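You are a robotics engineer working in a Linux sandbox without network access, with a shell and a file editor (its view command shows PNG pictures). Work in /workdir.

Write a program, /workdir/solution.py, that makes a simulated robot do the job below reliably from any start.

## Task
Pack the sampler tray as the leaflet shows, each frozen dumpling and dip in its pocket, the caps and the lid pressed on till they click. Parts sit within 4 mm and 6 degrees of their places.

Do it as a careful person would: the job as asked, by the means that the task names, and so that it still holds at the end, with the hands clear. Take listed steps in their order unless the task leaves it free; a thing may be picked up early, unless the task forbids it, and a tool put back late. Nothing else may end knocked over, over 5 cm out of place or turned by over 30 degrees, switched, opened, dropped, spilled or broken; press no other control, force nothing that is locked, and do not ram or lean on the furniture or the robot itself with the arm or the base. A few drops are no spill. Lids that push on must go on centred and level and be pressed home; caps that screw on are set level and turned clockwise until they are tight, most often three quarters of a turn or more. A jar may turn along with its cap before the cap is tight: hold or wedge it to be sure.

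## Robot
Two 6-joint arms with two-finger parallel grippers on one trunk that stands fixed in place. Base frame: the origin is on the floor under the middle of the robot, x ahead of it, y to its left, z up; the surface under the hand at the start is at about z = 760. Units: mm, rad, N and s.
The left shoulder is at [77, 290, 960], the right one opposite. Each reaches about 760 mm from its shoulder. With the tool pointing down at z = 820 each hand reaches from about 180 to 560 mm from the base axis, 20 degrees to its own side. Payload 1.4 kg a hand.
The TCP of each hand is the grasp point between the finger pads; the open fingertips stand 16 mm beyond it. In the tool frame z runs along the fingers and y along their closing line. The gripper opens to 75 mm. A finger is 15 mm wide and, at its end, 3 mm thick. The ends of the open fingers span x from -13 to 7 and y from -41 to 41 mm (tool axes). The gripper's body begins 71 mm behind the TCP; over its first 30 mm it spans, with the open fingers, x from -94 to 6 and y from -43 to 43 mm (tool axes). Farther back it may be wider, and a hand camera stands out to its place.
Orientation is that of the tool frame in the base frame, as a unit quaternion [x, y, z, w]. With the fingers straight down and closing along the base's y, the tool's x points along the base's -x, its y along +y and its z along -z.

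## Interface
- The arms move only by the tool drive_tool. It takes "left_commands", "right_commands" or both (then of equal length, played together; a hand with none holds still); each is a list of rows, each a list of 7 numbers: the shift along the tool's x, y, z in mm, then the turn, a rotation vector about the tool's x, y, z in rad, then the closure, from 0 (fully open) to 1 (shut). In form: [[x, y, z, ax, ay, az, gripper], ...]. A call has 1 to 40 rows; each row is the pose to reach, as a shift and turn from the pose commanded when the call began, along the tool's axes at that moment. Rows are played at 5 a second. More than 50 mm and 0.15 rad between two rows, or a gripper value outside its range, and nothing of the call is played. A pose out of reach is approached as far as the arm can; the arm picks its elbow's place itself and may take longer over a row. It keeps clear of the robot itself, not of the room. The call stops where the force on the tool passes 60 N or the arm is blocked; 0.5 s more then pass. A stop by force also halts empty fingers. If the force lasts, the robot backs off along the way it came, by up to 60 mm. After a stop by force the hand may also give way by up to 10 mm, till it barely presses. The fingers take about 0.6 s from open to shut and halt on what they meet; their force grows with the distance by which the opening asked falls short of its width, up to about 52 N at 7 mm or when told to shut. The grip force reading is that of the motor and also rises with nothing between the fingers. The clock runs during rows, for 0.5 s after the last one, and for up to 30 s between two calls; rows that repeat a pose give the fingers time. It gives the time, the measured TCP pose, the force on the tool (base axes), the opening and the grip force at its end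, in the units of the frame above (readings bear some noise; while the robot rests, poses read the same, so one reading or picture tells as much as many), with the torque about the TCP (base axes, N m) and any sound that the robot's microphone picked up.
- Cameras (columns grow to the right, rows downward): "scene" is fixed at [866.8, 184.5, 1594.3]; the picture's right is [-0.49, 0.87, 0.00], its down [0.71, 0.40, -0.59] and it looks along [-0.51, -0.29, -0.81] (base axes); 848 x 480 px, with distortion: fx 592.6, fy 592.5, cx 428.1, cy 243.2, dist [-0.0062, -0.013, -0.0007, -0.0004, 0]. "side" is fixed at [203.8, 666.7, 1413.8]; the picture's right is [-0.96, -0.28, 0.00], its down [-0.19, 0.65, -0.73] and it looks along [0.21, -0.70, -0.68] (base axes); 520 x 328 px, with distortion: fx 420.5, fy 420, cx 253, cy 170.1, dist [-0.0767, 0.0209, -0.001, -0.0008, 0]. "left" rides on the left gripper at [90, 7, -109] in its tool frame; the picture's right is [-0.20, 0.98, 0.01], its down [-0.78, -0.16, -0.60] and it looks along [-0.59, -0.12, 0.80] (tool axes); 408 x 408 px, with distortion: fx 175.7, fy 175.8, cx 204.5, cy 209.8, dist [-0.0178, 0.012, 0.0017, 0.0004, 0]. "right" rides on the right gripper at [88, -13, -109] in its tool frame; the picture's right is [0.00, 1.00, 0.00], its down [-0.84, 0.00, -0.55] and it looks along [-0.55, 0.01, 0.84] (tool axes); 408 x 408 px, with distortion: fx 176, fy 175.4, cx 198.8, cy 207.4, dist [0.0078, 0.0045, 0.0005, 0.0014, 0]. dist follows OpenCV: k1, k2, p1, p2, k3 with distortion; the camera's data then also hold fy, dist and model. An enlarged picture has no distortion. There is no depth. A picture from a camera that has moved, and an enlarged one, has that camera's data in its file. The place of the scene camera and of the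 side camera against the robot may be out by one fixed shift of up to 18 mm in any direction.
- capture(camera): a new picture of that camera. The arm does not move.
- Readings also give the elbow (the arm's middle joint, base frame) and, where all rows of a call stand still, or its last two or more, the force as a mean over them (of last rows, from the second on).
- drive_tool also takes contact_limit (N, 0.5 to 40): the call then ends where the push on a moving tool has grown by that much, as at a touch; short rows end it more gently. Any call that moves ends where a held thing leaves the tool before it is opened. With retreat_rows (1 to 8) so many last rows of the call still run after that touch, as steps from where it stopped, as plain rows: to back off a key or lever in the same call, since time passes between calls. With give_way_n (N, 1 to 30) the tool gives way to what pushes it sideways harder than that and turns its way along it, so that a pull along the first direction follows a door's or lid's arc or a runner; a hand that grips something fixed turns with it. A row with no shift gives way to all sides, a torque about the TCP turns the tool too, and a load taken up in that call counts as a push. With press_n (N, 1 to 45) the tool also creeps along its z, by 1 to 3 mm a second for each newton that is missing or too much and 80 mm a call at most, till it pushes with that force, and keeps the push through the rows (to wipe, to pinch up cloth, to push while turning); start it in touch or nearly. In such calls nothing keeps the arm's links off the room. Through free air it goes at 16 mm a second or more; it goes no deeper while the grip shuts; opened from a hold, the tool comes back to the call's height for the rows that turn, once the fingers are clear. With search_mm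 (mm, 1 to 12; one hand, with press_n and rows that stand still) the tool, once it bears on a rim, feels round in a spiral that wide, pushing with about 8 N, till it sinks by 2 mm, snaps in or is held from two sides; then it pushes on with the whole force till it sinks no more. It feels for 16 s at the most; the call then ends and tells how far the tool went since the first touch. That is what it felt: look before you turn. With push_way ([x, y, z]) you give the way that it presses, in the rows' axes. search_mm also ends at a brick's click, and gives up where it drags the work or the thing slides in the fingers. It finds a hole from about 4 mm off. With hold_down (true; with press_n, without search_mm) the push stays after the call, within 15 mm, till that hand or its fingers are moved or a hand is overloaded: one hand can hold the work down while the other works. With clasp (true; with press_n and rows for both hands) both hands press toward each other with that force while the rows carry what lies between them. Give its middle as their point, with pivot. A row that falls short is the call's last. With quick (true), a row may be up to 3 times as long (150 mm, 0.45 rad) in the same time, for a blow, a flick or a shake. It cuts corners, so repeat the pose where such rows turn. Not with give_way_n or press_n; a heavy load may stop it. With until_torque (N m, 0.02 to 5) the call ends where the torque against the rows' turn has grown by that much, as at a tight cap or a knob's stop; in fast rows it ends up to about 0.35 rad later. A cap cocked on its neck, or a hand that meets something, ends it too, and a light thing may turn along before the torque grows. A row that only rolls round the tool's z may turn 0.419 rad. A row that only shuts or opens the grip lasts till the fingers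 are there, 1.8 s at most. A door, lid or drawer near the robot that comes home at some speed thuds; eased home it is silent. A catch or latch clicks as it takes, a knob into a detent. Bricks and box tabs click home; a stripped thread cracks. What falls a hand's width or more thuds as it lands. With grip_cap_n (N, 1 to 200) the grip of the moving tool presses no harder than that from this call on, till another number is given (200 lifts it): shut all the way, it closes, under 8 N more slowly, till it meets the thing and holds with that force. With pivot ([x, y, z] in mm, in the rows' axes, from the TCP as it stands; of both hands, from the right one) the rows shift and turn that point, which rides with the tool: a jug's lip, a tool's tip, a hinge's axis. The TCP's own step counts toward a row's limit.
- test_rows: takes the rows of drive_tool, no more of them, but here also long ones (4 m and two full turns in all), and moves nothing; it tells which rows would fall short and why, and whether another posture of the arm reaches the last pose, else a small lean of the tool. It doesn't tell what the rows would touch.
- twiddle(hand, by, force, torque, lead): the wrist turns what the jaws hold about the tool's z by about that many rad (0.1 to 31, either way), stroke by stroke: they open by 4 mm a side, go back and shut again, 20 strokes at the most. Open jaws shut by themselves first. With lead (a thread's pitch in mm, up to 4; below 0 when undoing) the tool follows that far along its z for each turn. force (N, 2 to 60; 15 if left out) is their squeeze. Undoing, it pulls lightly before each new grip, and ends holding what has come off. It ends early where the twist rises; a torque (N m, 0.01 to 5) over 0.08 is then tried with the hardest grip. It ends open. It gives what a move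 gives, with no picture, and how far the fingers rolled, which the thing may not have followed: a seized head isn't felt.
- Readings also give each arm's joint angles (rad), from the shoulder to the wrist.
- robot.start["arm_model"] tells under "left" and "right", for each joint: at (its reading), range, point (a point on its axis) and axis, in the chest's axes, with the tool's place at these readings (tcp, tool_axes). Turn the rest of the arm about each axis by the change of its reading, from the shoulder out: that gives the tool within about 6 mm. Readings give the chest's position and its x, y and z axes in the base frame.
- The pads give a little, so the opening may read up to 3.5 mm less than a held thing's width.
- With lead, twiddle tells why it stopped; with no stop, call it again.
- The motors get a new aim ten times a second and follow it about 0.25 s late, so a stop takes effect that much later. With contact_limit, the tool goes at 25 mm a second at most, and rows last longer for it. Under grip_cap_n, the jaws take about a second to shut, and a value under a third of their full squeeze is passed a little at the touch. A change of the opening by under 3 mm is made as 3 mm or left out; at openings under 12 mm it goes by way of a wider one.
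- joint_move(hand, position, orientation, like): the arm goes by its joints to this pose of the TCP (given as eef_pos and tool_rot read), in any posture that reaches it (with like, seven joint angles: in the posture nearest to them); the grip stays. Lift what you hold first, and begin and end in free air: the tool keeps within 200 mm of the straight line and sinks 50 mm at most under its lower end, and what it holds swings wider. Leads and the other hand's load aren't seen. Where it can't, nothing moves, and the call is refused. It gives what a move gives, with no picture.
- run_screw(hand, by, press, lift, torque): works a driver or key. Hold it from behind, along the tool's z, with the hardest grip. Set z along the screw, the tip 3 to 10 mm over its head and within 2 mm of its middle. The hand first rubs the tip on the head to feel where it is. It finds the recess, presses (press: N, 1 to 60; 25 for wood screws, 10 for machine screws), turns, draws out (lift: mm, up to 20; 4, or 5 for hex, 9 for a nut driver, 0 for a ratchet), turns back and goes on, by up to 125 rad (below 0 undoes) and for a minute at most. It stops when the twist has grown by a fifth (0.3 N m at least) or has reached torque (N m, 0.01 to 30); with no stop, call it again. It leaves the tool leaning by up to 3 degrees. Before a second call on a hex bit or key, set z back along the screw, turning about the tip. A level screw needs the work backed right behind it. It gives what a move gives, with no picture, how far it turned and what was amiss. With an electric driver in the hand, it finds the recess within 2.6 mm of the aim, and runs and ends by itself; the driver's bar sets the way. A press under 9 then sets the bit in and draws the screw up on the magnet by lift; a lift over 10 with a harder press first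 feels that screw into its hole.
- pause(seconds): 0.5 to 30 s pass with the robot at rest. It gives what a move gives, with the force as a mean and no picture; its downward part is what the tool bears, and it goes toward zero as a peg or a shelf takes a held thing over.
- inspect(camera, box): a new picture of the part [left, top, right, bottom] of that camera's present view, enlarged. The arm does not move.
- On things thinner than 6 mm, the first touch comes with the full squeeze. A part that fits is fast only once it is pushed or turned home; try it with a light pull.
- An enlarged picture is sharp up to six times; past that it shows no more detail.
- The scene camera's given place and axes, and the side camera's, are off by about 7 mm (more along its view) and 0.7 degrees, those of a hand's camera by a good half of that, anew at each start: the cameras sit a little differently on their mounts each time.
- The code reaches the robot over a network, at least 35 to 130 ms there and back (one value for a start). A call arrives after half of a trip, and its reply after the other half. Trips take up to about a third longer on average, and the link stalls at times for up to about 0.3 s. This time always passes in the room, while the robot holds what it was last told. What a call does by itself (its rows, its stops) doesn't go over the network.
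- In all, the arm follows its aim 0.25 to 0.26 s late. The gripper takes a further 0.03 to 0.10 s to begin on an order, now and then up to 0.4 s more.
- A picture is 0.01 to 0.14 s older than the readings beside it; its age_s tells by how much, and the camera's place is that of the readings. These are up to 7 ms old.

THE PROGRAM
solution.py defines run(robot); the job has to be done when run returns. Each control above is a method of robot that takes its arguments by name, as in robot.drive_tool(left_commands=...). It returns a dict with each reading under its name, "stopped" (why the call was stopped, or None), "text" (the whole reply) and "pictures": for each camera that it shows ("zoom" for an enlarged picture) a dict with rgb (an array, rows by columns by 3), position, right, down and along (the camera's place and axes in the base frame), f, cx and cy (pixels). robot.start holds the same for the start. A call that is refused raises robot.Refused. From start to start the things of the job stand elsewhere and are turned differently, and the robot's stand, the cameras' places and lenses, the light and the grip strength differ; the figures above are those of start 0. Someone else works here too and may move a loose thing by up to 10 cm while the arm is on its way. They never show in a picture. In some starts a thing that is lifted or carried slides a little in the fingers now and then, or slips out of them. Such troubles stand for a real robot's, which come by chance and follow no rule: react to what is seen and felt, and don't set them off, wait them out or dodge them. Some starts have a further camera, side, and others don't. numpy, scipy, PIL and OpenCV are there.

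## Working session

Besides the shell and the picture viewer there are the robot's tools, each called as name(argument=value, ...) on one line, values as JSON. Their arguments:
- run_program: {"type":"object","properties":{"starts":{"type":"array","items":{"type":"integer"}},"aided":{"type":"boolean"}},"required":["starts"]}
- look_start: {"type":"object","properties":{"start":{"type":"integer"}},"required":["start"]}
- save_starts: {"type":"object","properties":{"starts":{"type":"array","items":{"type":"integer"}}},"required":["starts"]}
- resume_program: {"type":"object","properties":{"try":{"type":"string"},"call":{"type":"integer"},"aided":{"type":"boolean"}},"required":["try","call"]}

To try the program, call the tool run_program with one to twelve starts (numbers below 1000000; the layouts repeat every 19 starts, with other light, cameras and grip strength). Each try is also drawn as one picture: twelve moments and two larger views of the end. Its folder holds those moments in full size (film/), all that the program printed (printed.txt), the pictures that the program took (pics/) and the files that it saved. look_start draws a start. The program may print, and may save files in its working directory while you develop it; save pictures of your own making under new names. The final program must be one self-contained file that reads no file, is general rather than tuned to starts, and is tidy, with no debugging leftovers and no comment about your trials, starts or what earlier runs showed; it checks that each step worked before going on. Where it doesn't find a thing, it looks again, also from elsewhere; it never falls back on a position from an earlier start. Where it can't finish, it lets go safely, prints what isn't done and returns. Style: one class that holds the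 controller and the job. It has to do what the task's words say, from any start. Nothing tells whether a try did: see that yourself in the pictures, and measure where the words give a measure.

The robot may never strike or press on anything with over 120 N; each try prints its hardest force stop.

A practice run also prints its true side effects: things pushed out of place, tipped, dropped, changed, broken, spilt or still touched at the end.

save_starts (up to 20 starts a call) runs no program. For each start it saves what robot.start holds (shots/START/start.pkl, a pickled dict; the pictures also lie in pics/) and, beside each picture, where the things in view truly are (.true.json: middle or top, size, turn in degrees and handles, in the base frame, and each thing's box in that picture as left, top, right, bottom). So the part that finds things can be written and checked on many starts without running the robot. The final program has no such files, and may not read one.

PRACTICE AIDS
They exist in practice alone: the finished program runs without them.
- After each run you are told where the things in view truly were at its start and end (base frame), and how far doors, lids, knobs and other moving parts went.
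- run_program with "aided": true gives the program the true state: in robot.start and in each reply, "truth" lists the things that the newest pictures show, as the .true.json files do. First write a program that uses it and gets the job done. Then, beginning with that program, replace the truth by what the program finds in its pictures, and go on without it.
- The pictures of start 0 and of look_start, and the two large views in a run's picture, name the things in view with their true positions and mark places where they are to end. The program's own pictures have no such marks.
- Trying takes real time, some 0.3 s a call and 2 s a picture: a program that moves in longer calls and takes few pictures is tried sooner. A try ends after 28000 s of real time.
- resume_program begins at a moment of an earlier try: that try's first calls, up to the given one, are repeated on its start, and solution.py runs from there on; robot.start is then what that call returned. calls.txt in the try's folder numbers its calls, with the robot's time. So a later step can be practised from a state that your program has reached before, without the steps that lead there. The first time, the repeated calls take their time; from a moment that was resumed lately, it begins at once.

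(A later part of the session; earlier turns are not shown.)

```bash
cd /workdir && cat src/d_parts.py
```

```text
    # Finding parts

    def everything(self):
        """The loose parts and the packed ones."""
        return self.things + [SimpleNamespace(kind=slot.kind, colour=slot.colour, pose=self.tray_pose() @ slot.lies)
                              for slot in self.slots if slot.lies is not None]

    def outline_of(self, kind, pose):
        """The outline of a part, less what is sunk into the tray; of a cap on the table only the top stands out."""
        sunk = (self.state[2] - 1 - pose[2, 3]) if self.over_tray(pose) else 9.3 * (kind is CAP and pose[2, 3] < self.table + 20)
        cloud = np.maximum(kind.cloud * self.scale, (-np.inf, -np.inf, sunk))
        return lambda eye: silhouette(cloud, eye)

    def body_of(self, kind, pose):
        return carry(pose, kind.body * self.scale)

    @staticmethod
    def colour_at(view, pixels, names):
        """The one of these colours that most of the pixels have, or None."""
        tints = sample(view.tints, pixels)[sample(view.clear, pixels) > 0.99] @ (1, 1j)
        hues, strengths = np.array(list(COLOURS.values())).T
        nearest = 1 + np.abs(np.angle(tints[:, None] / np.exp(1j * hues[1:] * DEG))).argmin(1)
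        votes = np.bincount(nearest * (np.abs(tints) > 0.45 * strengths[nearest]), minlength=len(COLOURS))
        count, name = max((count, name) for count, name in zip(votes, COLOURS) if name in names)
        return name if count > max(len(pixels) / 5, len(tints) / 3) else None

    def over_tray(self, pose, margin=0):
        place = np.linalg.solve(self.tray_pose(), pose)[:2, 3]
        return (np.abs(place) < np.array([125.5, 74.8]) * self.scale + margin).all()

    def crispness(self, view, outline, pose):
        """How well (0 to 1) a sharp edge, of whatever colours, runs along the part of an outline that shows."""
        _, pixels, normals = self.draw(view, outline, pose)
        zoom = view.f / np.linalg.norm((view.eye - pose)[:3, 3])
        width = max(1, 0.3 * zoom)
        down, across = np.gradient(blur(np.log(view.rgb + 8), width) * width, axis=(0, 1))
        edges = blur(np.dstack([across ** 2 - down ** 2, 2 * across * down, across ** 2 + down ** 2])
                     @ np.repeat(np.eye(3, dtype=np.float32), 3, 0), width)
        lines = pixels[:, None] + max(5, 2.5 * zoom) * np.array([[0], [-1], [1]]) * normals[:, None]
        on, inside, outside = np.moveaxis(sample(edges, lines), 1, 0)
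        aligned = np.maximum((on[:, :2] * either_way(normals)[:, 2:]).sum(1), 0)
        shares = aligned / (on[:, 2] + 3 * np.minimum(inside, outside)[:, 2] + 0.004 ** 2)
        return np.average(shares, weights=(sample(view.clear, pixels) > 0.99) + 1e-6)

    def resembles(self, view, part, pose, pixels):
        """Whether an outline holds the part's colour; white must also stand out from the dark tray, or show its pleats."""
        core, inside, around = (pixels.mean(0) + (pixels - pixels.mean(0)) * np.resize(reach, (len(pixels), 1))
                                for reach in ([0.15, 0.3, 0.45, 0.6], [0.5, 0.7, 0.85], [1.2, 1.4]))
        if self.colour_at(view, inside, COLOURS) != part.colour:
            return False
        if part.colour != "white":
            return True
        if self.over_tray(pose) and pose[2, 3] < self.state[2] + 5:
            return np.median(sample(view.rgb, inside)) > 1.6 * np.percentile(sample(view.rgb, around), 40)
        return part.kind is CAP or np.ptp(np.percentile(sample(self.guide(view, "grey"), core), (15, 75))) > 0.055

    def measure(self, view, part, pose, spread):
        """Fit a part's outline near a pose. A white dumpling's is faint at best, so it gets credit for that."""
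        spread = np.array(spread) * (1, 1, 1, DEG, DEG, DEG if part.kind.turns == 2 else 1e-5)
        if part.kind is CAP and self.over_tray(pose):
            spread = np.maximum(spread, COCKED)
        outline = self.outline_of(part.kind, pose)
        fit = self.align(view, part.colour, outline, pose, np.diag(spread ** 2), 3)
        fit.support = 0
        if fit.shown > 0.3 and self.resembles(view, part, fit.pose, self.draw(view, outline, fit.pose)[1]):
            fit.support = self.crispness(view, outline, fit.pose) + 0.1 * (part.kind is DUMPLING and part.colour == "white")
        return fit

    def comb(self, view, colour, outline, places, yaws, rise, span, grain):
        """Hunt for an outline, in these turns, round each of the places that a view shows."""
        found = []
        for place in places:
            if sample(view.clear, project(view, place + corners((-span, 0, span), (-span, 0, span), [rise]))).any():
                found += self.hunt(view, colour, outline, shift(*place) @ turn(2, yaws), place[2] + rise, span, grain)
        return found

    def probe(self, view, part, poses, span):
        """Hunt for a part's outline across the line of sight."""
        middle = carry(poses[0], (0, 0, part.kind.waist))
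        ray = unit(view.eye[:3, 3] - middle)
        upright = nudge(np.r_[0, 0, 0, unit(np.cross(ray, (0, 0, 1))) * np.arccos(ray[2])])
        tipped = SimpleNamespace(**{**vars(view), "eye": upright @ view.eye})
        found = self.hunt(tipped, part.colour, self.outline_of(part.kind, poses[0]), upright @ poses,
                          carry(upright, middle)[2], span, 1.2)
        return [(score, np.linalg.solve(upright, pose)) for score, pose in found]

    def refind(self, view, part, pose, spread=LOOSE):
        """The best fit for a part that may lie a little off the given pose."""
        yaws = np.array([0, -0.5, 0.5, -1, 1] if part.kind.turns == 2 else [0]) * spread[5] * DEG
        ray, fits, found = (view.eye - pose)[:3, 3], [], self.probe(view, part, pose @ turn(2, yaws), 13)
        for start in [pose] + self.pick_apart(found, 2, 2):
            along = np.linalg.lstsq(ray[:, None] / np.c_[list(spread[:3])], (pose - start)[:3, 3] / spread[:3], rcond=None)[0]
            fits.append(self.measure(view, part, shift(*along * ray) @ start, spread))
        fit = max(fits, key=lambda fit: fit.support + 0.04 * (fit is fits[0]))
        fit.merit = (fit.support + max([0.8 * fit.support] + [score for score, _ in found])) / 2
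        return fit

    def level(self, view, part, pose):
        """A fitted pose made level. White on steel shows its distance badly, so the other dumplings tell its height."""
        place = pose[:3, 3]
        if part.kind is DUMPLING and part.colour == "white" and not self.over_tray(pose):
            heights = [thing.pose[2, 3] for thing in self.things if thing.kind is DUMPLING and thing.colour != "white"]
            floor = np.median(heights + [self.table + STEEL_FLOOR])
            ray = view.eye[:3, 3] - place - (0, 0, DUMPLING.waist)
            place = place + ray * (np.clip(place[2], floor - 2, floor + 1) - place[2]) / ray[2]
        return shift(*place) @ turn(2, heading(pose))

    def locate(self, hand, part, pose):
        """Check a find from two more sides; its pose, or None if it doesn't hold up."""
        merits, poses = [], []
        for side in (1, -1):
            view = self.face(hand, self.body_of(part.kind, pose), pose[:3, 3] + (-60, 90 * side, 210), 14)
            fit = self.refind(view, part, pose)
            merits.append(fit.merit)
            poses.append(self.level(view, part, fit.pose))
            if fit.support < 0.45 or np.mean(merits) < 0.6 + 0.04 * len(merits):
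                return None
        return shift(*np.mean(poses, axis=0)[:3, 3]) @ turn(2, heading(poses[-1]))

    def missing(self):
        """One open slot for each sort of part of which too few are known."""
        def count(parts, like):
            return sum(part.kind is like.kind and part.colour == like.colour for part in parts)

        wanted = [slot for slot in self.slots if slot.lies is None]
        return list({(slot.kind.name, slot.colour): slot for slot in wanted
                     if count(self.things, slot) < count(wanted, slot)}.values())

    def gather(self, view, part, cells):
        """Note the parts of one sort that a view shows round these places, as long as any are missing."""
        kind = part.kind
        feet = cells + (0, 0, STEEL_FLOOR * (kind is DUMPLING))
        yaws = np.arange(0, 180, 10 if kind.turns == 2 else 180) * DEG
        found = self.comb(view, part.colour, self.outline_of(kind, shift()), feet, yaws, kind.waist, 0.62 * CELL, 1.5)
        for pose in self.pick_apart([find for find in found if find[0] > (0.33 if kind is CAP else LIKELY)], 15, 6):
            if not any(slot.kind is kind and slot.colour == part.colour for slot in self.missing()):
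                return
            fit = self.refind(view, part, pose)
            others = [other.pose[:2, 3] for other in self.everything() if other.colour == part.colour]
            if fit.merit > 0.62 and fit.shown > 0.6 and all(np.linalg.norm(other - fit.pose[:2, 3]) > 20 for other in others):
                pose = self.locate(view.hand, part, pose)
                if pose is not None:
                    self.things.append(SimpleNamespace(kind=kind, colour=part.colour, pose=pose))

    def survey(self, near, width):
        """Look the table over in squares so many cells wide, outward from a place, till no part is missing."""
        steps = (np.arange(width) - (width - 1) / 2) * CELL
        squares = []
        for middle in near + corners(*[np.arange(-7, 8) * width * CELL] * 2, [self.table - near[2]]):
            cells = middle + corners(steps, steps, [0])
            x, y, _ = cells.T
            usable = (x > 150) & (np.abs(y) < 720) & (np.hypot(x - 60, np.abs(y) - 300) < 690)
            usable &= self.room(cells, self.leaflet_solid()) > -4
            squares += [cells[usable]] * int(usable.any())
        place = near
        while squares and self.missing():
            squares.sort(key=lambda cells: np.linalg.norm(cells.mean(0) - near) + 0.8 * np.linalg.norm(cells.mean(0) - place))
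            cells = squares.pop(0)
            place = cells.mean(0)
            hand = self.busy if place[1] * SIDE[self.busy] > -70 else OTHER[self.busy]
            field = (cells[:, None] + corners((-65, 65), (-65, 65), (0, 45))).reshape(-1, 3)
            view = self.face(hand, field, place + (-70, 0, 200 + 45 * width))
            for part in self.missing():
                self.gather(view, part, cells)

    def search(self):
        """Survey the table again and again, from where a part was last seen, till none is missing."""
        for width in (3, 2, 2, 3, 2):
            self.survey(self.last_seen + self.random.uniform(-20, 20, 3), width)
        if self.missing():
            raise RuntimeError("not found: " + ", ".join(f"{slot.colour} {slot.kind.name}" for slot in self.missing()))

    # The leaflet

    def fit_leaflet(self, view, places, yaws):
        """Find the leaflet by its panel FROM ABOVE, round these places; False if it doesn't show."""
        spread = np.diag([30, 30, 30, 0.06, 0.06, 0.3]) ** 2
        found = self.comb(view, "grey", leaflet_outline(LEAFLET_FIGURES[:1]), places, yaws, 40, 73, 3)
        for pose, first in product(self.pick_apart(found, 10, 16), (1, 2)):
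            for figures in (first, 2, 4):
                fit = self.align(view, "grey", leaflet_outline(LEAFLET_FIGURES[:figures]), pose, spread, 12)
                pose = fit.pose
            if fit.support > 0.8 and fit.shown > 0.6:
                self.leaflet = pose
                return True
        return False

    def find_leaflet(self, hand):
        for y, yaw in product((130, 250, 0), (0, 0.5, -0.5)):
            self.travel(hand, hand_pose((360, y * SIDE[hand], 1000), yaw, 0.85))
            view = self.look(hand, carry(self.lens(hand).eye, corners((-90, 90), (-110, 40), [100])))
            if self.fit_leaflet(view, corners(range(420, 900, 130), range(-500, 560, 130), [self.table]),
                                np.arange(-52, 53, 4) * DEG):
                return
        raise RuntimeError("the leaflet was not found")

    def read_colours(self, hand, spots, names):
        """Which of these colours the leaflet shows at each spot."""
        patches = [carry(self.leaflet, on_leaflet(spot + corners(range(-5, 6), range(-3, 4), [0])[:, :2])) for spot in spots]
        view = self.look(hand, np.vstack(patches), 14)
        return [self.colour_at(view, project(view, patch), names) for patch in patches]

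    def read_leaflet(self, hand):
        """List the slots in the order of the leaflet's steps, each with the colour that it shows there."""
        doughs, dips = ["white", "green", "purple"], ["red", "yellow"]
        for _ in range(6):
            eye = carry(self.leaflet, (-230, 110, 240)) + self.random.normal(0, 25, 3)
            view = self.face(hand, carry(self.leaflet, on_leaflet(np.vstack(LEAFLET_FIGURES + [STEP_ICONS]))), eye, 20)
            if not self.fit_leaflet(view, [self.leaflet[:3, 3]], heading(self.leaflet) + np.arange(-9, 10, 3) * DEG):
                continue
            steps = [self.read_colours(hand, [icon], doughs + dips)[0] for icon in STEP_ICONS]
            plan = self.read_colours(hand, PLAN_MIDDLE + PLAN_SCALE * LONG_POCKETS, doughs)
            slots = []
            for step, icon in zip(steps, STEP_ICONS):
                if step in dips:
                    pots = self.read_colours(hand, icon + DRAWN_POTS, dips)
                    slots += [(POT, colour, (*at, -POCKET_DEPTH)) for colour, at in zip(pots, ROUND_POCKETS)]
                slots += [(DUMPLING, colour, (*at, -POCKET_DEPTH)) for colour, at in zip(plan, LONG_POCKETS) if colour == step]
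            self.note("leaflet", steps, [c for _, c, _ in slots], plan, self.leaflet[:3, 3] - (0, 0, self.table))
            if sorted(str(colour) for _, colour, _ in slots) == sorted(3 * doughs + dips):
                slots += [(CAP, "white", (*at, CAP_SEAT)) for at in ROUND_POCKETS] + [(LID, "teal", (0, 0, LID_SEAT))]
                self.slots = [SimpleNamespace(kind=kind, colour=colour, place=np.array(place), lies=None, clicked=False)
                              for kind, colour, place in slots]
                return
        raise RuntimeError("the leaflet could not be read")
```

```bash
cd /workdir && cat src/e_motion.py
```

```text
    # Moving

    def readings_for(self, hand, tool):
        """The joint readings at which the tool really has this pose, or each of a stack of poses."""
        errors, q = self.state[ARM_STATE[hand]], joints_for(hand, tool)
        foot = footing(hand, errors[24:], np.nan_to_num(q), -1)
        q = np.where(q[..., 2:3] > STRAIGHT_ELBOW, joints_for(hand, np.linalg.solve(foot, tool)) - errors[:6], np.nan)
        return q - errors[6:12] * weight_torques(hand, q if q.ndim == 1 else self.arms[hand].q)

    def play(self, hand, aims, **options):
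        """Send the tool through these commanded poses; False if something stopped it."""
        arm, poses = self.arms[hand], []
        for aim in aims:
            start = poses[-1] if poses else arm.aim
            step = step_between(start, aim)
            parts = int(max(np.linalg.norm(step[:3]) / 48, np.linalg.norm(step[3:]) / 0.145)) + 1
            poses += [start @ nudge(step * (part + 1) / parts) for part in range(parts)]
        for first in range(0, len(poses), 40):
            rows = [[*step_between(arm.aim, pose).tolist(), arm.closure] for pose in poses[first:first + 40]]
            self.take_readings(self.robot.drive_tool(**{hand + "_commands": rows}, **options))
            arm.aim = poses[first:first + 40][-1]
            if self.reply["stopped"] or "out of reach" in self.reply["text"]:
                arm.aim, arm.adrift = link_poses(hand, arm.q + DEAD_BAND * arm.way * (not self.reply["stopped"]))[-1], True
                return False
        return True

    def regain_aim(self, hand):
        """After a stop, find the commanded pose anew: it lies midway between where the joints rest coming from either side."""
        arm, rests = self.arms[hand], []
        arm.adrift = False
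        for sense in (1, -1):
            away = link_poses(hand, arm.q + 3 * sense * DEAD_BAND * (1, 1, -1, 1, 1, 1))[-1]
            self.play(hand, [away, away, arm.aim, arm.aim])
            rests.append(arm.q)
        self.note("REGAIN", step_between(arm.aim, link_poses(hand, np.mean(rests, axis=0))[-1]) / (1, 1, 1, DEG, DEG, DEG))
        arm.aim, arm.lags = link_poses(hand, np.mean(rests, axis=0))[-1], arm.lags - arm.lags.mean(0)

    def follow(self, hand, path, learn=0.12):
        """Go through joint readings in free air, leading each joint by the lag that its friction causes."""
        arm, aims, ways = self.arms[hand], [], np.zeros(6)
        path = [np.clip(q, JOINT_MIN - 0.12, JOINT_MAX + 0.07) for q in path if np.isfinite(q).all()] or [arm.q]
        for before, q in zip([arm.q, *path], path):
            ways = np.where(np.abs(q - before) > 2e-4, np.sign(q - before), ways)
            aims.append(q + arm.lags.mean(0) + ways * (arm.lags[1] - arm.lags[0]) / 2)
        if not self.play(hand, [link_poses(hand, q)[-1] for q in aims + aims[-1:]]):
            return False
        arm.lags += learn * (aims[-1] - arm.q - arm.lags) * [ways < 0, ways > 0]
        arm.lags = np.clip(arm.lags, -3 * DEAD_BAND, 3 * DEAD_BAND)
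        return True

    def slide(self, hand, tool, pace=12.0, learn=0.12):
        """Move the tool in a straight line, pace mm a row."""
        start = self.true_tool(hand)
        step = step_between(start, tool)
        rows = int(max(np.linalg.norm(step[:3]) / pace, np.linalg.norm(step[3:]) / 0.08)) + 1
        path = np.array([self.readings_for(hand, start @ nudge(step * row / rows)) for row in range(rows + 1)])
        return self.follow(hand, path[1:] + np.nan_to_num(self.arms[hand].q - path[0]), learn)

    def settle(self, hand, tool, tolerance, tries=7):
        """Bring the tool within tolerance (mm sideways and in height, degrees of tilt and yaw) with few joints.

        False if it can't even get near.
        """
        arm = self.arms[hand]
        lags = arm.lags.copy()
        weigh = block_diag(tool[:3, :3], tool[:3, :3] / DEG) / np.array(tolerance)[[0, 0, 1, 2, 2, 3], None]
        for _ in range(tries):
            miss = weigh @ step_between(self.true_tool(hand), tool)
            if miss @ miss < 1:
                break
            rates, choices = weigh @ arm_jacobian(hand, arm.q), []
            for used in list(product((0, 1), repeat=6))[1:]:
                change = np.linalg.lstsq(rates * used, miss, rcond=None)[0] * used
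                choices.append((np.sum((miss - rates @ change) ** 2) + np.sum((rates * used * JOINT_JERK) ** 2), change))
            self.follow(hand, [arm.q + min(choices, key=lambda choice: choice[0])[1]], learn=0.55)
        arm.lags += 0.8 * (lags - arm.lags)
        return np.linalg.norm(step_between(self.true_tool(hand), tool) / (6, 6, 6, 0.08, 0.08, 0.08)) < 1

    def set_fingers(self, hand, gap, **options):
        arm = self.arms[hand]
        arm.closure = float(np.clip(1 - gap / 75, 0, 1))
        self.play(hand, [arm.aim] * 3, **options)

    def reachable(self, hand, tools):
        q = self.readings_for(hand, tools)
        return ((q > JOINT_MIN) & (q < JOINT_MAX)).all(-1)

    def raised(self, hand, tool, height):
        """The pose this far above another, tipped outward where the arm would be too short."""
        hinge = unit(np.cross(tool[:3, 3] - (60, 300 * SIDE[hand], 0), (0, 0, 1))) @ tool[:3, :3]
        for angle in np.arange(0, 45, 1.5) * DEG:
            pose = shift(z=height) @ tool @ nudge(np.r_[0, 0, 0, angle * hinge])
            q = self.readings_for(hand, pose)
            if q[2] > JOINT_MIN[2] - 0.1 and q[3] < JOINT_MAX[3] + 0.04:
                break
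        return pose

    def rise(self, hand):
        """Lift the hand straight up till fingers and load are above the small parts."""
        tool, load = self.true_tool(hand), self.arms[hand].load
        lowest = load.pose[2, 3] if load else tool[2, 3] - 16
        tops = [pose[2, 3] + size[2] for pose, size in self.part_solids(load) if np.linalg.norm(pose[:2, 3] - tool[:2, 3]) < 60]
        height = max(tops + [self.table + 40]) + 16 - lowest
        if height > 3:
            self.slide(hand, self.raised(hand, tool, height), learn=0)

    def travel(self, hand, tool):
        """Take the tool to a pose by as low a way as keeps the hand and its load clear of everything."""
        if hand != self.busy:
            self.park(self.busy)
        arm, routes, self.busy = self.arms[hand], [], hand
        arm.trim = shift()
        start = self.true_tool(hand)
        points = np.vstack(hand_points(max(arm.gap, 75 * (1 - arm.closure))))
        if arm.load:
            points = np.r_[points, self.body_of(arm.load.kind, arm.hold)]
        step, goal = step_between(start, tool), self.readings_for(hand, tool)
        if not np.isfinite(goal).all():
            return
        rows = int(max(np.linalg.norm(step[:3]) / 36, np.linalg.norm(step[3:]) / 0.12, np.abs(goal - arm.q).max() / 0.14)) + 2
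        tools = np.array([self.tool_at(hand, q, 0, self.state) for q in np.linspace(arm.q, goal, rows)])
        for draw, level in product((0, 70, 140), (0, 85, 105, 130, 170)):
            tools[:, :3, 3] = np.linspace(start[:3, 3], tool[:3, 3], rows)
            tools[:, 0, 3] -= draw * np.sin(np.linspace(0, np.pi, rows))
            route = np.array([self.raised(hand, pose, max(0, self.table + level - pose[2, 3])) for pose in tools])
            routes.append((self.room(carry(route, points), self.solids(arm.load)).min(), route))
            if routes[-1][0] > 13:
                break
        route = max(routes, key=lambda route: int(route[0] / 3))[1]
        route = [route[0]] * int(route[0, 2, 3] > start[2, 3] + 5) + [*route] + [route[-1]] * int(route[-1, 2, 3] > tool[2, 3] + 5)
        self.follow(hand, [self.readings_for(hand, pose) for pose in route] + [goal])
        if arm.adrift and tool[2, 3] > self.table + 70:
            self.regain_aim(hand)

    def park(self, hand):
        self.rise(hand)
        self.travel(hand, hand_pose((230, 450 * SIDE[hand], 1000), 0.1 * SIDE[hand], 0.25))

    def face(self, hand, points, eye, margin=8, ease=30):
        """Bring a hand's camera near a place from which it sees these points, and take their picture."""
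        arm, random, count = self.arms[hand], self.random, 1500
        swing = np.arctan2(eye[1] - 300 * SIDE[hand], eye[0] + 60)
        tools = hand_pose((0, 0, 0), swing + random.uniform(-1.3, 1.3, count), random.uniform(-0.2, 1.1, count),
                          random.uniform(-0.3, 0.3, count))
        strays = random.standard_normal((count, 3)) * random.choice((3, 15, 40, 90), (count, 1))
        tools[:, :3, 3] = eye + strays - tools[:, :3, :3] @ arm.mount[:3, 3]
        local = carry(np.linalg.inv(tools @ arm.mount), points)
        seen = (np.abs(local[..., 0]) < local[..., 2]) & (np.abs(local[..., 1] + 0.48 * local[..., 2]) < 0.55 * local[..., 2])
        rays = (eye + strays)[:, None] - points
        seen &= points[:, 0] + rays[..., 0] * (845 - points[:, 2]) / np.maximum(rays[..., 2], 50) > 155  # past the plate's edge
        costs = np.linalg.norm(strays, axis=1) + 500 * (1 - seen.mean(1))
        q = self.readings_for(hand, tools)
        costs += ease * np.abs(q - arm.q).max(1) + 150 * np.maximum(1 - q[:, 2], 0)
        usable = self.reachable(hand, tools) & (tools[:, 0, 3] > 230) & (tools[:, 2, 3] > self.table + 85)
        body, solids = np.vstack(hand_points(75)), self.solids(arm.load)
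        if not arm.load:
            arm.closure = 0.0
        for tool in tools[usable][np.argsort(costs[usable])]:
            if self.room(carry(tool, body), solids).min() > 30:
                self.travel(hand, tool)
                break
        return self.look(hand, points, margin)

    # Planning

    def leaflet_solid(self):
        """The leaflet with its stand; far away as long as it isn't known."""
        return [(self.leaflet @ turn(1, LEAFLET_LEAN) @ shift(195, 128, -100), (200, 205, 390))]

    def part_solids(self, apart):
        return [(part.pose, np.array(part.kind.size) * self.scale) for part in self.everything() if part is not apart]

    def solids(self, apart=None):
        """Pose and size of all that stands in the way, apart from one thing."""
        tray = self.tray_pose() @ shift(z=-TRAY_HEIGHT * self.scale), np.array([125.5, 74.8, TRAY_HEIGHT]) * self.scale
        return [tray] + self.part_solids(apart) + self.leaflet_solid() + ROBOT_BODY

    @staticmethod
    def room(points, solids):
        """How far each point is from the nearest of these solids."""
        room = np.full(points.shape[:-1], np.inf)
        for pose, (half_x, half_y, height) in solids:
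            x, y, z = np.moveaxis((points - pose[:3, 3]) @ pose[:3, :3], -1, 0)
            radius = half_y if half_y < 30 else 5
            beside = np.hypot(np.maximum(np.abs(x) - half_x + radius, 0), np.maximum(np.abs(y) - half_y + radius, 0))
            room = np.minimum(room, np.maximum(beside - radius, z - height))
        return room

    def strain(self, hand, tools, gap, apart, rise=20):
        """How hard each of these tool poses is to reach and how cramped it is; inf where it can't be done."""
        usable = self.reachable(hand, tools) & self.reachable(hand, shift(z=rise) @ tools)
        q, solids = self.readings_for(hand, tools)[usable], self.solids(apart)
        fingers, rest = (carry(tools[usable], points) for points in hand_points(gap))
        near = np.minimum(self.room(rest, solids), rest[..., 2] - self.table).min(-1)
        strain = np.full(usable.shape, np.inf)
        strain[usable] = ((q[:, 5] / 2.4) ** 4 + (0.75 / q[:, 2]) ** 4 + np.maximum(1 - near / 14, 0) ** 2 * 8
                          + np.maximum(1 - self.room(fingers, solids).min(-1) / 2.5, 0) ** 2 / 4)
        return strain

    def grasps(self, kind):
        """The ways to hold a part: the tool's pose in its frame, the width gripped and how awkward that is."""
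        grasps = []
        leans = range(-24, 25, 3) if kind is DUMPLING else [0]
        for (yaw, width), pitch, lean in product(kind.widths.items(), range(-18, 49, 6), leans):
            tool = hand_pose((0, 0, kind.waist * self.scale), yaw * DEG, pitch * DEG, lean * DEG) @ shift(z=-16)
            spare = carry(tool, hand_points(width)[0])[:, 2].min() - kind.low * self.scale
            grasps.append(SimpleNamespace(tool=tool @ shift(z=max(3, spare / -tool[2, 2])), width=width * self.scale,
                                          cost=((pitch - 5) / 28) ** 2 + (lean / 9) ** 2 + yaw / 120))
        return grasps

    def free_spots(self, thing):
        """Random poses at which a part can be laid aside: where the dumplings stood, or on the table well away."""
        count, random = 4000, self.random
        poses = shift(random.uniform(230, 640, count), random.uniform(-500, 300, count), self.table)
        poses = poses @ turn(2, random.uniform(0, np.pi, count))
        bodies = self.body_of(thing.kind, poses)
        feet = self.body_of(thing.kind, poses @ np.diag([0.6, 0.6, 0, 1]))[..., :2]
        on_steel = (self.steel.find_simplex(feet) >= 0).all(1) & (thing.kind is not LID)
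        on_table = (self.worktop.find_simplex(feet) >= 0).all(1)
        on_table &= np.linalg.norm(bodies[..., :2] - (self.steel.min_bound + self.steel.max_bound) / 2, axis=2).min(1) > 185
        poses[on_steel, 2, 3] += STEEL_FLOOR * self.scale
        return poses[(on_steel | on_table) & (self.room(bodies, self.solids(thing)).min(1) > 12)][:80]

    def best_moves(self, thing, starts, ends):
        """The easiest move of a part with one grip, from each start to each end; one of the two is a single pose.

        After setbacks chance has a say, so that a grip that fails isn't tried for ever.
        """
        kind, grasps = thing.kind, self.grasps(thing.kind)
        if len(starts) + len(ends) > 2:
            grasps = [grasp for grasp in grasps if grasp.cost < 6]
        turns = turn(2, np.arange(kind.turns) * 2 * np.pi / kind.turns)
        tools, options = turns[:, None] @ np.array([grasp.tool for grasp in grasps]), []
        for hand in SIDE:
            take, put = np.broadcast_arrays(*(self.strain(hand, poses[:, None, None] @ tools, grasps[0].width + 11, thing,
                                                          kind.size[2] / 2) for poses in (starts, ends)))
            take = take + self.random.uniform(0, 1, take.shape[1:]) ** 0.2 * 2 * max(self.setbacks - 1, 0)
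            costs = take.min(1) + put.min(1) + [grasp.cost for grasp in grasps]
            options.append([SimpleNamespace(cost=costs[i, g], hand=hand, grasp=grasps[g], thing=thing,
                                            take=turns[take[i, :, g].argmin()], put=turns[put[i, :, g].argmin()])
                            for i, g in enumerate(costs.argmin(1))])
        return [min(pair, key=lambda move: move.cost) for pair in zip(*options)]

    def plan(self, slot):
        """The next move for a slot: a fitting part goes into it, or first to a spot from where that is easier."""
        seat = self.seat(slot)
        things = [thing for thing in self.things if thing.kind is slot.kind and thing.colour == slot.colour]
        things = [thing for thing in things if self.over_tray(thing.pose)] or things
        move = min((self.best_moves(thing, thing.pose[None], seat[None])[0] for thing in things),
                   key=lambda move: (move.cost, move.thing.pose[1, 3]))
        move.slot = slot
        if move.cost > 3:
            spots = self.free_spots(move.thing)
            legs = self.best_moves(move.thing, move.thing.pose[None], spots), self.best_moves(move.thing, spots, seat[None])
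            for spot, first, second in zip(spots, *legs):
                first.cost, first.slot, first.spot = first.cost + second.cost + 2, None, spot
                move = min(move, first, key=lambda option: option.cost)
        if not np.isfinite(move.cost):
            raise RuntimeError(f"a {slot.colour} {slot.kind.name} or its place is out of reach")
        return move

    def seat(self, slot):
        return self.tray_pose() @ shift(*slot.place * self.scale)
```

```bash
cd /workdir && cat src/f_job.py
```

```text
    # Handling

    def close_up(self, hand, part, pose, margin):
        return self.look(hand, carry(pose, part.kind.cloud * self.scale), margin)

    def forget(self, thing):
        """Give up what is known of a part's place, so that it is looked for anew."""
        self.things = [other for other in self.things if other is not thing]
        self.last_seen = thing.pose[:3, 3]

    def confirm(self, hand, thing, between_fingers):
        """Look whether a part still lies about where it did, and note its place."""
        view = self.close_up(hand, thing, thing.pose, 45)
        fit = self.refind(view, thing, thing.pose, STRADDLED if between_fingers else LOOSE)
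        if fit.support < (0.35 if between_fingers else LIKELY):
            self.forget(thing)
            return False
        thing.pose = self.level(view, thing, fit.pose)
        return True

    def approach(self, move):
        """Bring the open fingers down round a part, with an eye on it; False if they don't get there."""
        hand, thing, grasp = move.hand, move.thing, move.grasp
        top = thing.kind.size[2] - thing.kind.low + 4
        self.travel(hand, self.raised(hand, thing.pose @ grasp.tool, top + 35))
        for stage, height in enumerate((top, 0, 0, 0, 0)):
            if not self.confirm(hand, thing, stage > 1):
                return False
            tool = self.raised(hand, thing.pose @ grasp.tool, height)
            if np.linalg.norm(step_between(self.true_tool(hand), tool)[:3]) < 2 + 0.8 * stage:
                return True
            self.slide(hand, tool)
            if not self.settle(hand, tool, (2, 3, 3, 3) if height else (1.3, 1, 2, 1.5)):
                return False
        return False

    def pick_up(self, move):
        """Grip a part and lift it; False if it isn't in the fingers then."""
        hand, thing, grasp = move.hand, move.thing, move.grasp
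        arm, kind = self.arms[hand], thing.kind
        thing.pose = thing.pose @ move.take
        for gap in np.minimum(grasp.width + np.array([20, 16, 13, 10]), 75):
            if self.room(carry(thing.pose @ grasp.tool, hand_points(gap)[0]), self.solids(thing)).min() > 2:
                break
        arm.closure = 1 - gap / 75
        if not self.approach(move):
            return False
        self.set_fingers(hand, 0, grip_cap_n=kind.squeeze)
        hold = np.linalg.solve(self.true_tool(hand), thing.pose)
        self.note("gripped", arm.gap, grasp.width, step_between(np.linalg.inv(grasp.tool), hold))
        if abs(arm.gap + 1 - grasp.width) > 4:
            self.set_fingers(hand, gap)
            return False
        arm.load, arm.hold, arm.width, arm.source = thing, hold, grasp.width, thing.pose
        self.rise(hand)
        if self.feel_load(hand):
            self.measure_load(hand, self.close_up(hand, thing, thing.pose, 45))
        return bool(arm.load)

    def feel_load(self, hand):
        """Whether the part is still in the fingers; if not, it counts as lost here."""
        arm = self.arms[hand]
        if arm.gap < arm.width - 6 or "left the tool" in str(self.reply.get("stopped")):
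            self.note("lost", arm.gap)
            self.forget(arm.load)
            arm.load = None
        return bool(arm.load)

    def measure_load(self, hand, view):
        """Note how the part sits in the fingers."""
        arm = self.arms[hand]
        tool = view.eye @ np.linalg.inv(self.true_mount(hand, self.state))
        fit = self.measure(view, arm.load, tool @ arm.hold, HELD)
        if fit.support < SURE:
            slid = self.refind(view, arm.load, tool @ arm.hold, SLIPPED)
            fit = slid if slid.support > fit.support + 0.15 else fit
        if fit.support > 0.4:
            arm.hold = np.linalg.solve(tool, fit.pose)
            arm.load.pose = self.true_tool(hand) @ arm.hold

    def watch_tray(self, view):
        """Renew the tray's place from a close view; False if it isn't about where it was."""
        for doubt in (0.7, 7):
            self.loosen_tray(doubt)
            if self.sight_tray(view, strict=doubt < 1):
                return True
        return False

    def above(self, hand, seat, height):
        """The tool's pose that has the held part this high over a seat."""
        return self.raised(hand, seat @ np.linalg.inv(self.arms[hand].hold), height)

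    def creep(self, hand, joint, frame, axis, target):
        """Turn one joint alone, which keeps to its path, till the load is down to a target along an axis of a frame."""
        arm = self.arms[hand]
        lags = arm.lags.copy()
        rate = frame[:3, axis] @ self.true_tool(hand)[:3, :3] @ arm_jacobian(hand, arm.q)[:3, joint]
        for share in (0.75, 1, 1):
            rest = step_between(frame, arm.load.pose)[axis] - target
            if rest > 0.8:
                self.follow(hand, [arm.q - np.eye(6)[joint] * share * rest / rate], learn=0.55)
                self.note("creep", joint, step_between(frame, arm.load.pose)[:3], self.reply[hand + "_wrist_force"])
        arm.lags = lags

    def hook(self, hand, seat):
        """Tip the held cap, let its low side down beside the pot and draw it to the pot's wall, which centres the two."""
        arm = self.arms[hand]
        x, y, z = seat[:3, 3] - (60, 300 * SIDE[hand], 960)
        sides = shift(*seat[:3, 3]) @ turn(2, np.arctan2(y, x) + np.array([0, np.pi]))
        arc = -5.5 * z / np.hypot(x, y) * np.array([1, -1])
        tools = sides @ shift(arc, 4.5, 11.5) @ turn(0, -10 * DEG) @ np.linalg.inv(sides) @ seat @ np.linalg.inv(arm.hold)
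        best = self.strain(hand, tools, arm.gap, arm.load, 0).argmin()
        self.slide(hand, tools[best])
        if not self.settle(hand, tools[best], (0.8, 1.5, 2, 5)):
            return False
        for joint, axis, target in ((1, 2, 5.7), (0, 1, -2), (1, 2, 2.7)):
            self.creep(hand, joint, sides[best], axis, target)
        return step_between(seat, arm.load.pose)[2] < 5.5

    def lower(self, hand, seat, tolerance):
        """Let the held part sink from just above a seat; True if it goes all the way."""
        arm = self.arms[hand]
        kind = arm.load.kind
        if kind is CAP and self.over_tray(seat):
            return self.hook(hand, seat)
        if not self.settle(hand, self.above(hand, seat, kind.hover), tolerance):
            return False
        for depth in (0, 2, 5):
            self.slide(hand, shift(z=-depth) @ seat @ np.linalg.inv(arm.hold), 4, learn=0)
            miss = step_between(seat, arm.load.pose)
            self.note("lower", depth, miss / (1, 1, 1, DEG, DEG, DEG), self.reply[hand + "_wrist_force"], arm.gap)
            if miss[2] < 2:
                break
        return miss[2] < 0.65 * kind.sink and np.linalg.norm(miss[:2]) < 2.2

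    def let_go(self, hand):
        """Take the pressure off, so that the fingertips drag nothing along, open them and lift the hand."""
        arm = self.arms[hand]
        thing, arm.load = arm.load, None
        thing.pose = shift(*thing.pose[:3, 3]) @ turn(2, heading(thing.pose))
        self.play(hand, [shift(z=1.5) @ link_poses(hand, arm.q + arm.lags.mean(0))[-1]])
        self.note("eased", step_between(thing.pose, self.true_tool(hand) @ arm.hold) / (1, 1, 1, DEG, DEG, DEG))
        self.set_fingers(hand, min(arm.width + 12, 75))
        self.rise(hand)

    def lay_aside(self, hand, spot):
        """Set the held part down on a free spot."""
        self.travel(hand, self.above(hand, spot, 50))
        if self.feel_load(hand):
            self.slide(hand, self.above(hand, spot, 10))
            self.lower(hand, shift(z=-1.5) @ spot, (3, 3, 3, 3))
            self.let_go(hand)

    def bring(self, move):
        """Take the held part into its slot, with an eye on it and on the tray; False if it doesn't get there."""
        hand, thing = move.hand, move.thing
        height, doubtful = 50, True
        for _ in range(8):
            seat = self.seat(move.slot) @ move.put
            if not np.isfinite(self.readings_for(hand, self.above(hand, seat, 50))).all():
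                break
            (self.travel if height == 50 else self.slide)(hand, self.above(hand, seat, height))
            if not self.feel_load(hand):
                break
            view = self.close_up(hand, thing, thing.pose, 85)
            if not self.watch_tray(view) and doubtful:
                self.rise(hand)
                self.find_tray(hand, 50)
                height, doubtful = 50, np.linalg.norm((self.seat(move.slot) - seat)[:2, 3]) > 5
                continue
            self.measure_load(hand, view)
            seat = self.seat(move.slot) @ move.put
            if height < 50 and self.lower(hand, seat, (0.6, 1.5, 2, 0.25 if thing.kind is LID else 1.5)):
                return self.feel_load(hand)
            height = thing.kind.hover + 1 if np.linalg.norm((thing.pose - seat)[:2, 3]) < 8 else 50
        return False

    def check_slot(self, hand, slot, limit):
        """Measure the part in a slot, in doubt from three sides; True if it is within this share of the tolerance."""
        misses, self.last_seen = [], self.seat(slot)[:3, 3]
        for side in (0, 1, -1):
            if side:
                self.face(hand, self.body_of(slot.kind, self.seat(slot)), self.last_seen + (-50, 60 * side, 210))
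            view = self.close_up(hand, slot, self.seat(slot), 70)
            self.watch_tray(view)
            fit = self.refind(view, slot, self.seat(slot), SEATED)
            self.note("check", slot.colour, slot.kind.name, round(fit.support, 2), step_between(self.seat(slot), fit.pose) / (1, 1, 1, DEG, DEG, DEG))
            if fit.support > LIKELY:
                misses.append(step_between(self.seat(slot), fit.pose))
                miss = np.median(misses, axis=0)
                twist = np.linalg.norm(miss[5:] if slot.kind.turns == 2 else miss[3:])
                if max(np.linalg.norm(miss[:2]) / TOLERANCE[0], twist / TOLERANCE[1]) < limit - 0.12 * (side > -1):
                    slot.lies = shift(*slot.place * self.scale) @ nudge(miss)
                    return True
        slot.lies = None
        if misses:
            pose = self.seat(slot) @ nudge(np.median(misses, axis=0) * (1, 1, 1, 0, 0, 1))
            self.things.append(SimpleNamespace(kind=slot.kind, colour=slot.colour, pose=pose))
        return False

    def fill(self, slot):
        """Move a part toward a slot; False on a setback."""
        move = self.plan(slot)
        hand, clicks = move.hand, self.clicks
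        self.spy_move(move)
        if not self.pick_up(move):
            return False
        if not move.slot:
            self.lay_aside(hand, move.spot @ move.put)
            return True
        if not self.bring(move):
            return False
        self.let_go(hand)
        self.forget(move.thing)
        slot.lies, slot.clicked = np.linalg.solve(self.tray_pose(), move.thing.pose), self.clicks > clicks
        return slot.clicked or self.check_slot(hand, slot, 0.83)

    def press(self, slot):
        """Push a cap or the lid down at its middle with the shut fingertips; True if it clicks."""
        def aim(force):
            wrench = np.r_[-force * tool[2, :3], 0, 0, 0]
            q = self.readings_for(hand, np.linalg.solve(self.arms[hand].trim, shift(z=-0.25 * force) @ tool))
            return link_poses(hand, q + wrench @ arm_jacobian(hand, q) / JOINT_STIFFNESS)[-1]

        top = carry(self.tray_pose() @ slot.lies, (0, 0, slot.kind.size[2] * self.scale))
        yaws, pitches = np.array(list(product(range(-90, 91, 10), range(8, 45, 2)))).T * DEG
        tools = hand_pose(top, yaws, pitches) @ shift(-4.5, 0, -16)
        levers = np.linalg.norm((carry(tools @ FINGERS_DOWN, [(0, 0, 60) - WRIST_TO_TCP])[:, 0] - top)[:, :2], axis=1)
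        costs = {hand: self.strain(hand, tools, 0, None, 8) + (levers / 15) ** 2 for hand in SIDE}
        hand = min(SIDE, key=lambda hand: costs[hand].min())
        tool, clicks, tray = tools[costs[hand].argmin()], self.clicks, self.tray_pose()
        self.travel(hand, self.raised(hand, tool, 25))
        self.watch_tray(self.close_up(hand, slot, self.seat(slot), 85))
        tool = self.tray_pose() @ np.linalg.solve(tray, tool)
        self.set_fingers(hand, 0, grip_cap_n=20)
        self.slide(hand, shift(z=5) @ tool)
        self.settle(hand, shift(z=5) @ tool, (1, 1.5, 2, 3))
        self.slide(hand, shift(z=-2) @ tool, learn=0)
        for force in range(6, 49, 6):
            moved = self.play(hand, [aim(force - 3), aim(force), aim(force)])
            slot.clicked = self.clicks > clicks
            self.note("press", force, self.true_tool(hand)[:3, 3] - tool[:3, 3], self.reply[hand + "_wrist_force"], slot.clicked)
            if slot.clicked or not moved:
                break
        if moved:
            self.play(hand, [aim(less) for less in np.linspace(force, 0, 6)[1:]])
        self.slide(hand, self.raised(hand, tool, 25), learn=0)
        self.set_fingers(hand, 75)
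        if not slot.clicked:
            self.check_slot(hand, slot, 0.83 * (1 - self.setbacks % 2))  # every second time, it is set on anew
        return slot.clicked

    def withdraw(self):
        """Put back what a hand still holds and lift the hand clear."""
        arm = self.arms[self.busy]
        self.rise(self.busy)
        if arm.load:
            self.lay_aside(self.busy, arm.source)

    # The job

    def sight_fingers(self, hand):
        """Measure where the fingertips are against the hand's camera, before a background that shows them."""
        shifts = ARM_STATE[hand].start + np.arange(18, 21)
        for y, pitch in product((130, 280), (0.85, 0.25, 0.55)):
            self.travel(hand, hand_pose((360, y * SIDE[hand], 1000), 0, pitch))
            tool = self.true_tool(hand)
            view = self.look(hand, carry(tool, np.vstack(FINGERS)), 14)
            fit = self.fit_fingers(view, tool)
            self.spy_fit("fingers", view, line_outline(FINGERS), fit, tool)
            if fit.support > 0.85:
                self.state[shifts] += step_between(fit.pose, tool)[:3]
                self.spread[shifts, shifts] = np.array([0.3, 0.2, 0.4]) ** 2
                return

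    def find_tray(self, hand, doubt):
        """Find the tray from above, near its last place or else anywhere."""
        if doubt:
            self.loosen_tray(doubt)
        for y, yaw in product((130, 0, 250), (0, -0.5, 0.5)):
            self.travel(hand, hand_pose((320, y * SIDE[hand], 1010), yaw * SIDE[hand], 0.25))
            if doubt < 100 and self.sight_tray(self.look(hand, self.tray_points(), 40)):
                return
            if self.search_tray(self.look(hand, corners((350, 680), (-450, 250), [self.table]))):
                return
        raise RuntimeError("the sampler tray was not found")

    def calibrate_arm(self, hand):
        """Look at the tray from all round till the arm's errors are known."""
        good = 0
        for _ in range(16):
            eye = self.state[:3] + self.random.uniform((-260, -70, 140), (-60, 280, 270)) * (1, SIDE[hand], 1)
            good += self.sight_tray(self.face(hand, self.tray_points(), eye + (0, 0, 60 * (good < 2)), 15, ease=-10))
            if good == 8:
                return
        raise RuntimeError(f"the {hand} arm could not be calibrated")

    def prepare(self):
        """Calibrate both arms, read the leaflet and find all parts."""
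        self.sight_fingers("left")
        self.sight_fingers("right")
        self.find_tray("right", 300)
        self.find_tray("left", 0)
        self.find_leaflet("left")
        self.calibrate_arm("left")
        self.read_leaflet("left")
        self.calibrate_arm("right")
        self.survey(self.state[:3] - (80, 0, 0), 3)
        self.last_seen = np.median([self.state[:3]] + [thing.pose[:3, 3] for thing in self.things], axis=0)
        self.search()
        self.worktop = Delaunay(np.vstack([self.body_of(thing.kind, thing.pose) for thing in self.things])[:, :2])
        self.steel = Delaunay(np.vstack([self.body_of(DUMPLING, thing.pose @ np.diag([0.6, 0.6, 0, 1]))
                                         for thing in self.things if thing.kind is DUMPLING])[:, :2])

    def check_filling(self):
        """Look the packed parts over from above; those that don't lie well count as loose again."""
        hand = "right" if self.state[1] < 0 else "left"
        self.loosen_tray(2)
        if not self.sight_tray(self.face(hand, self.tray_points(), self.state[:3] + (-60, 0, 240))):
            self.find_tray(hand, 50)
            return False
        packed = [slot for slot in self.slots if slot.lies is not None and slot.kind is not LID]
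        uppermost = {tuple(slot.place[:2]): slot for slot in packed}.values()
        return all([self.check_slot(hand, slot, 0.93) for slot in uppermost if not slot.clicked])

    def advance(self, slot):
        """Take one step toward having a slot filled and, if it has to click, pressed home; False on a setback."""
        if slot.lies is not None:
            return self.press(slot)
        self.search()
        if (slot.kind is LID or self.setbacks == 3) and not self.covered() and not self.check_filling():
            return False
        return self.fill(slot)

    def undone(self):
        return [slot for slot in self.slots if slot.lies is None or (slot.kind.name in ("cap", "lid") and not slot.clicked)]

    def work(self):
        """Go through the leaflet's steps in their order."""
        for _ in range(50):
            undone = self.undone()
            if not undone or self.setbacks > PATIENCE:
                return
            if not self.advance(undone[0]):
                self.setbacks += 1
                self.withdraw()
            elif len(self.undone()) < len(undone):
                self.setbacks = 0

    def pack(self):
        """Do the whole job, or as much of it as can be done."""
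        try:
            self.prepare()
            self.work()
        except (RuntimeError, self.robot.Refused) as trouble:
            print("Stopped:", trouble)
        self.withdraw()
        self.park(self.busy)
        for slot in self.undone():
            print(f"Not done: {slot.colour} {slot.kind.name}")
```

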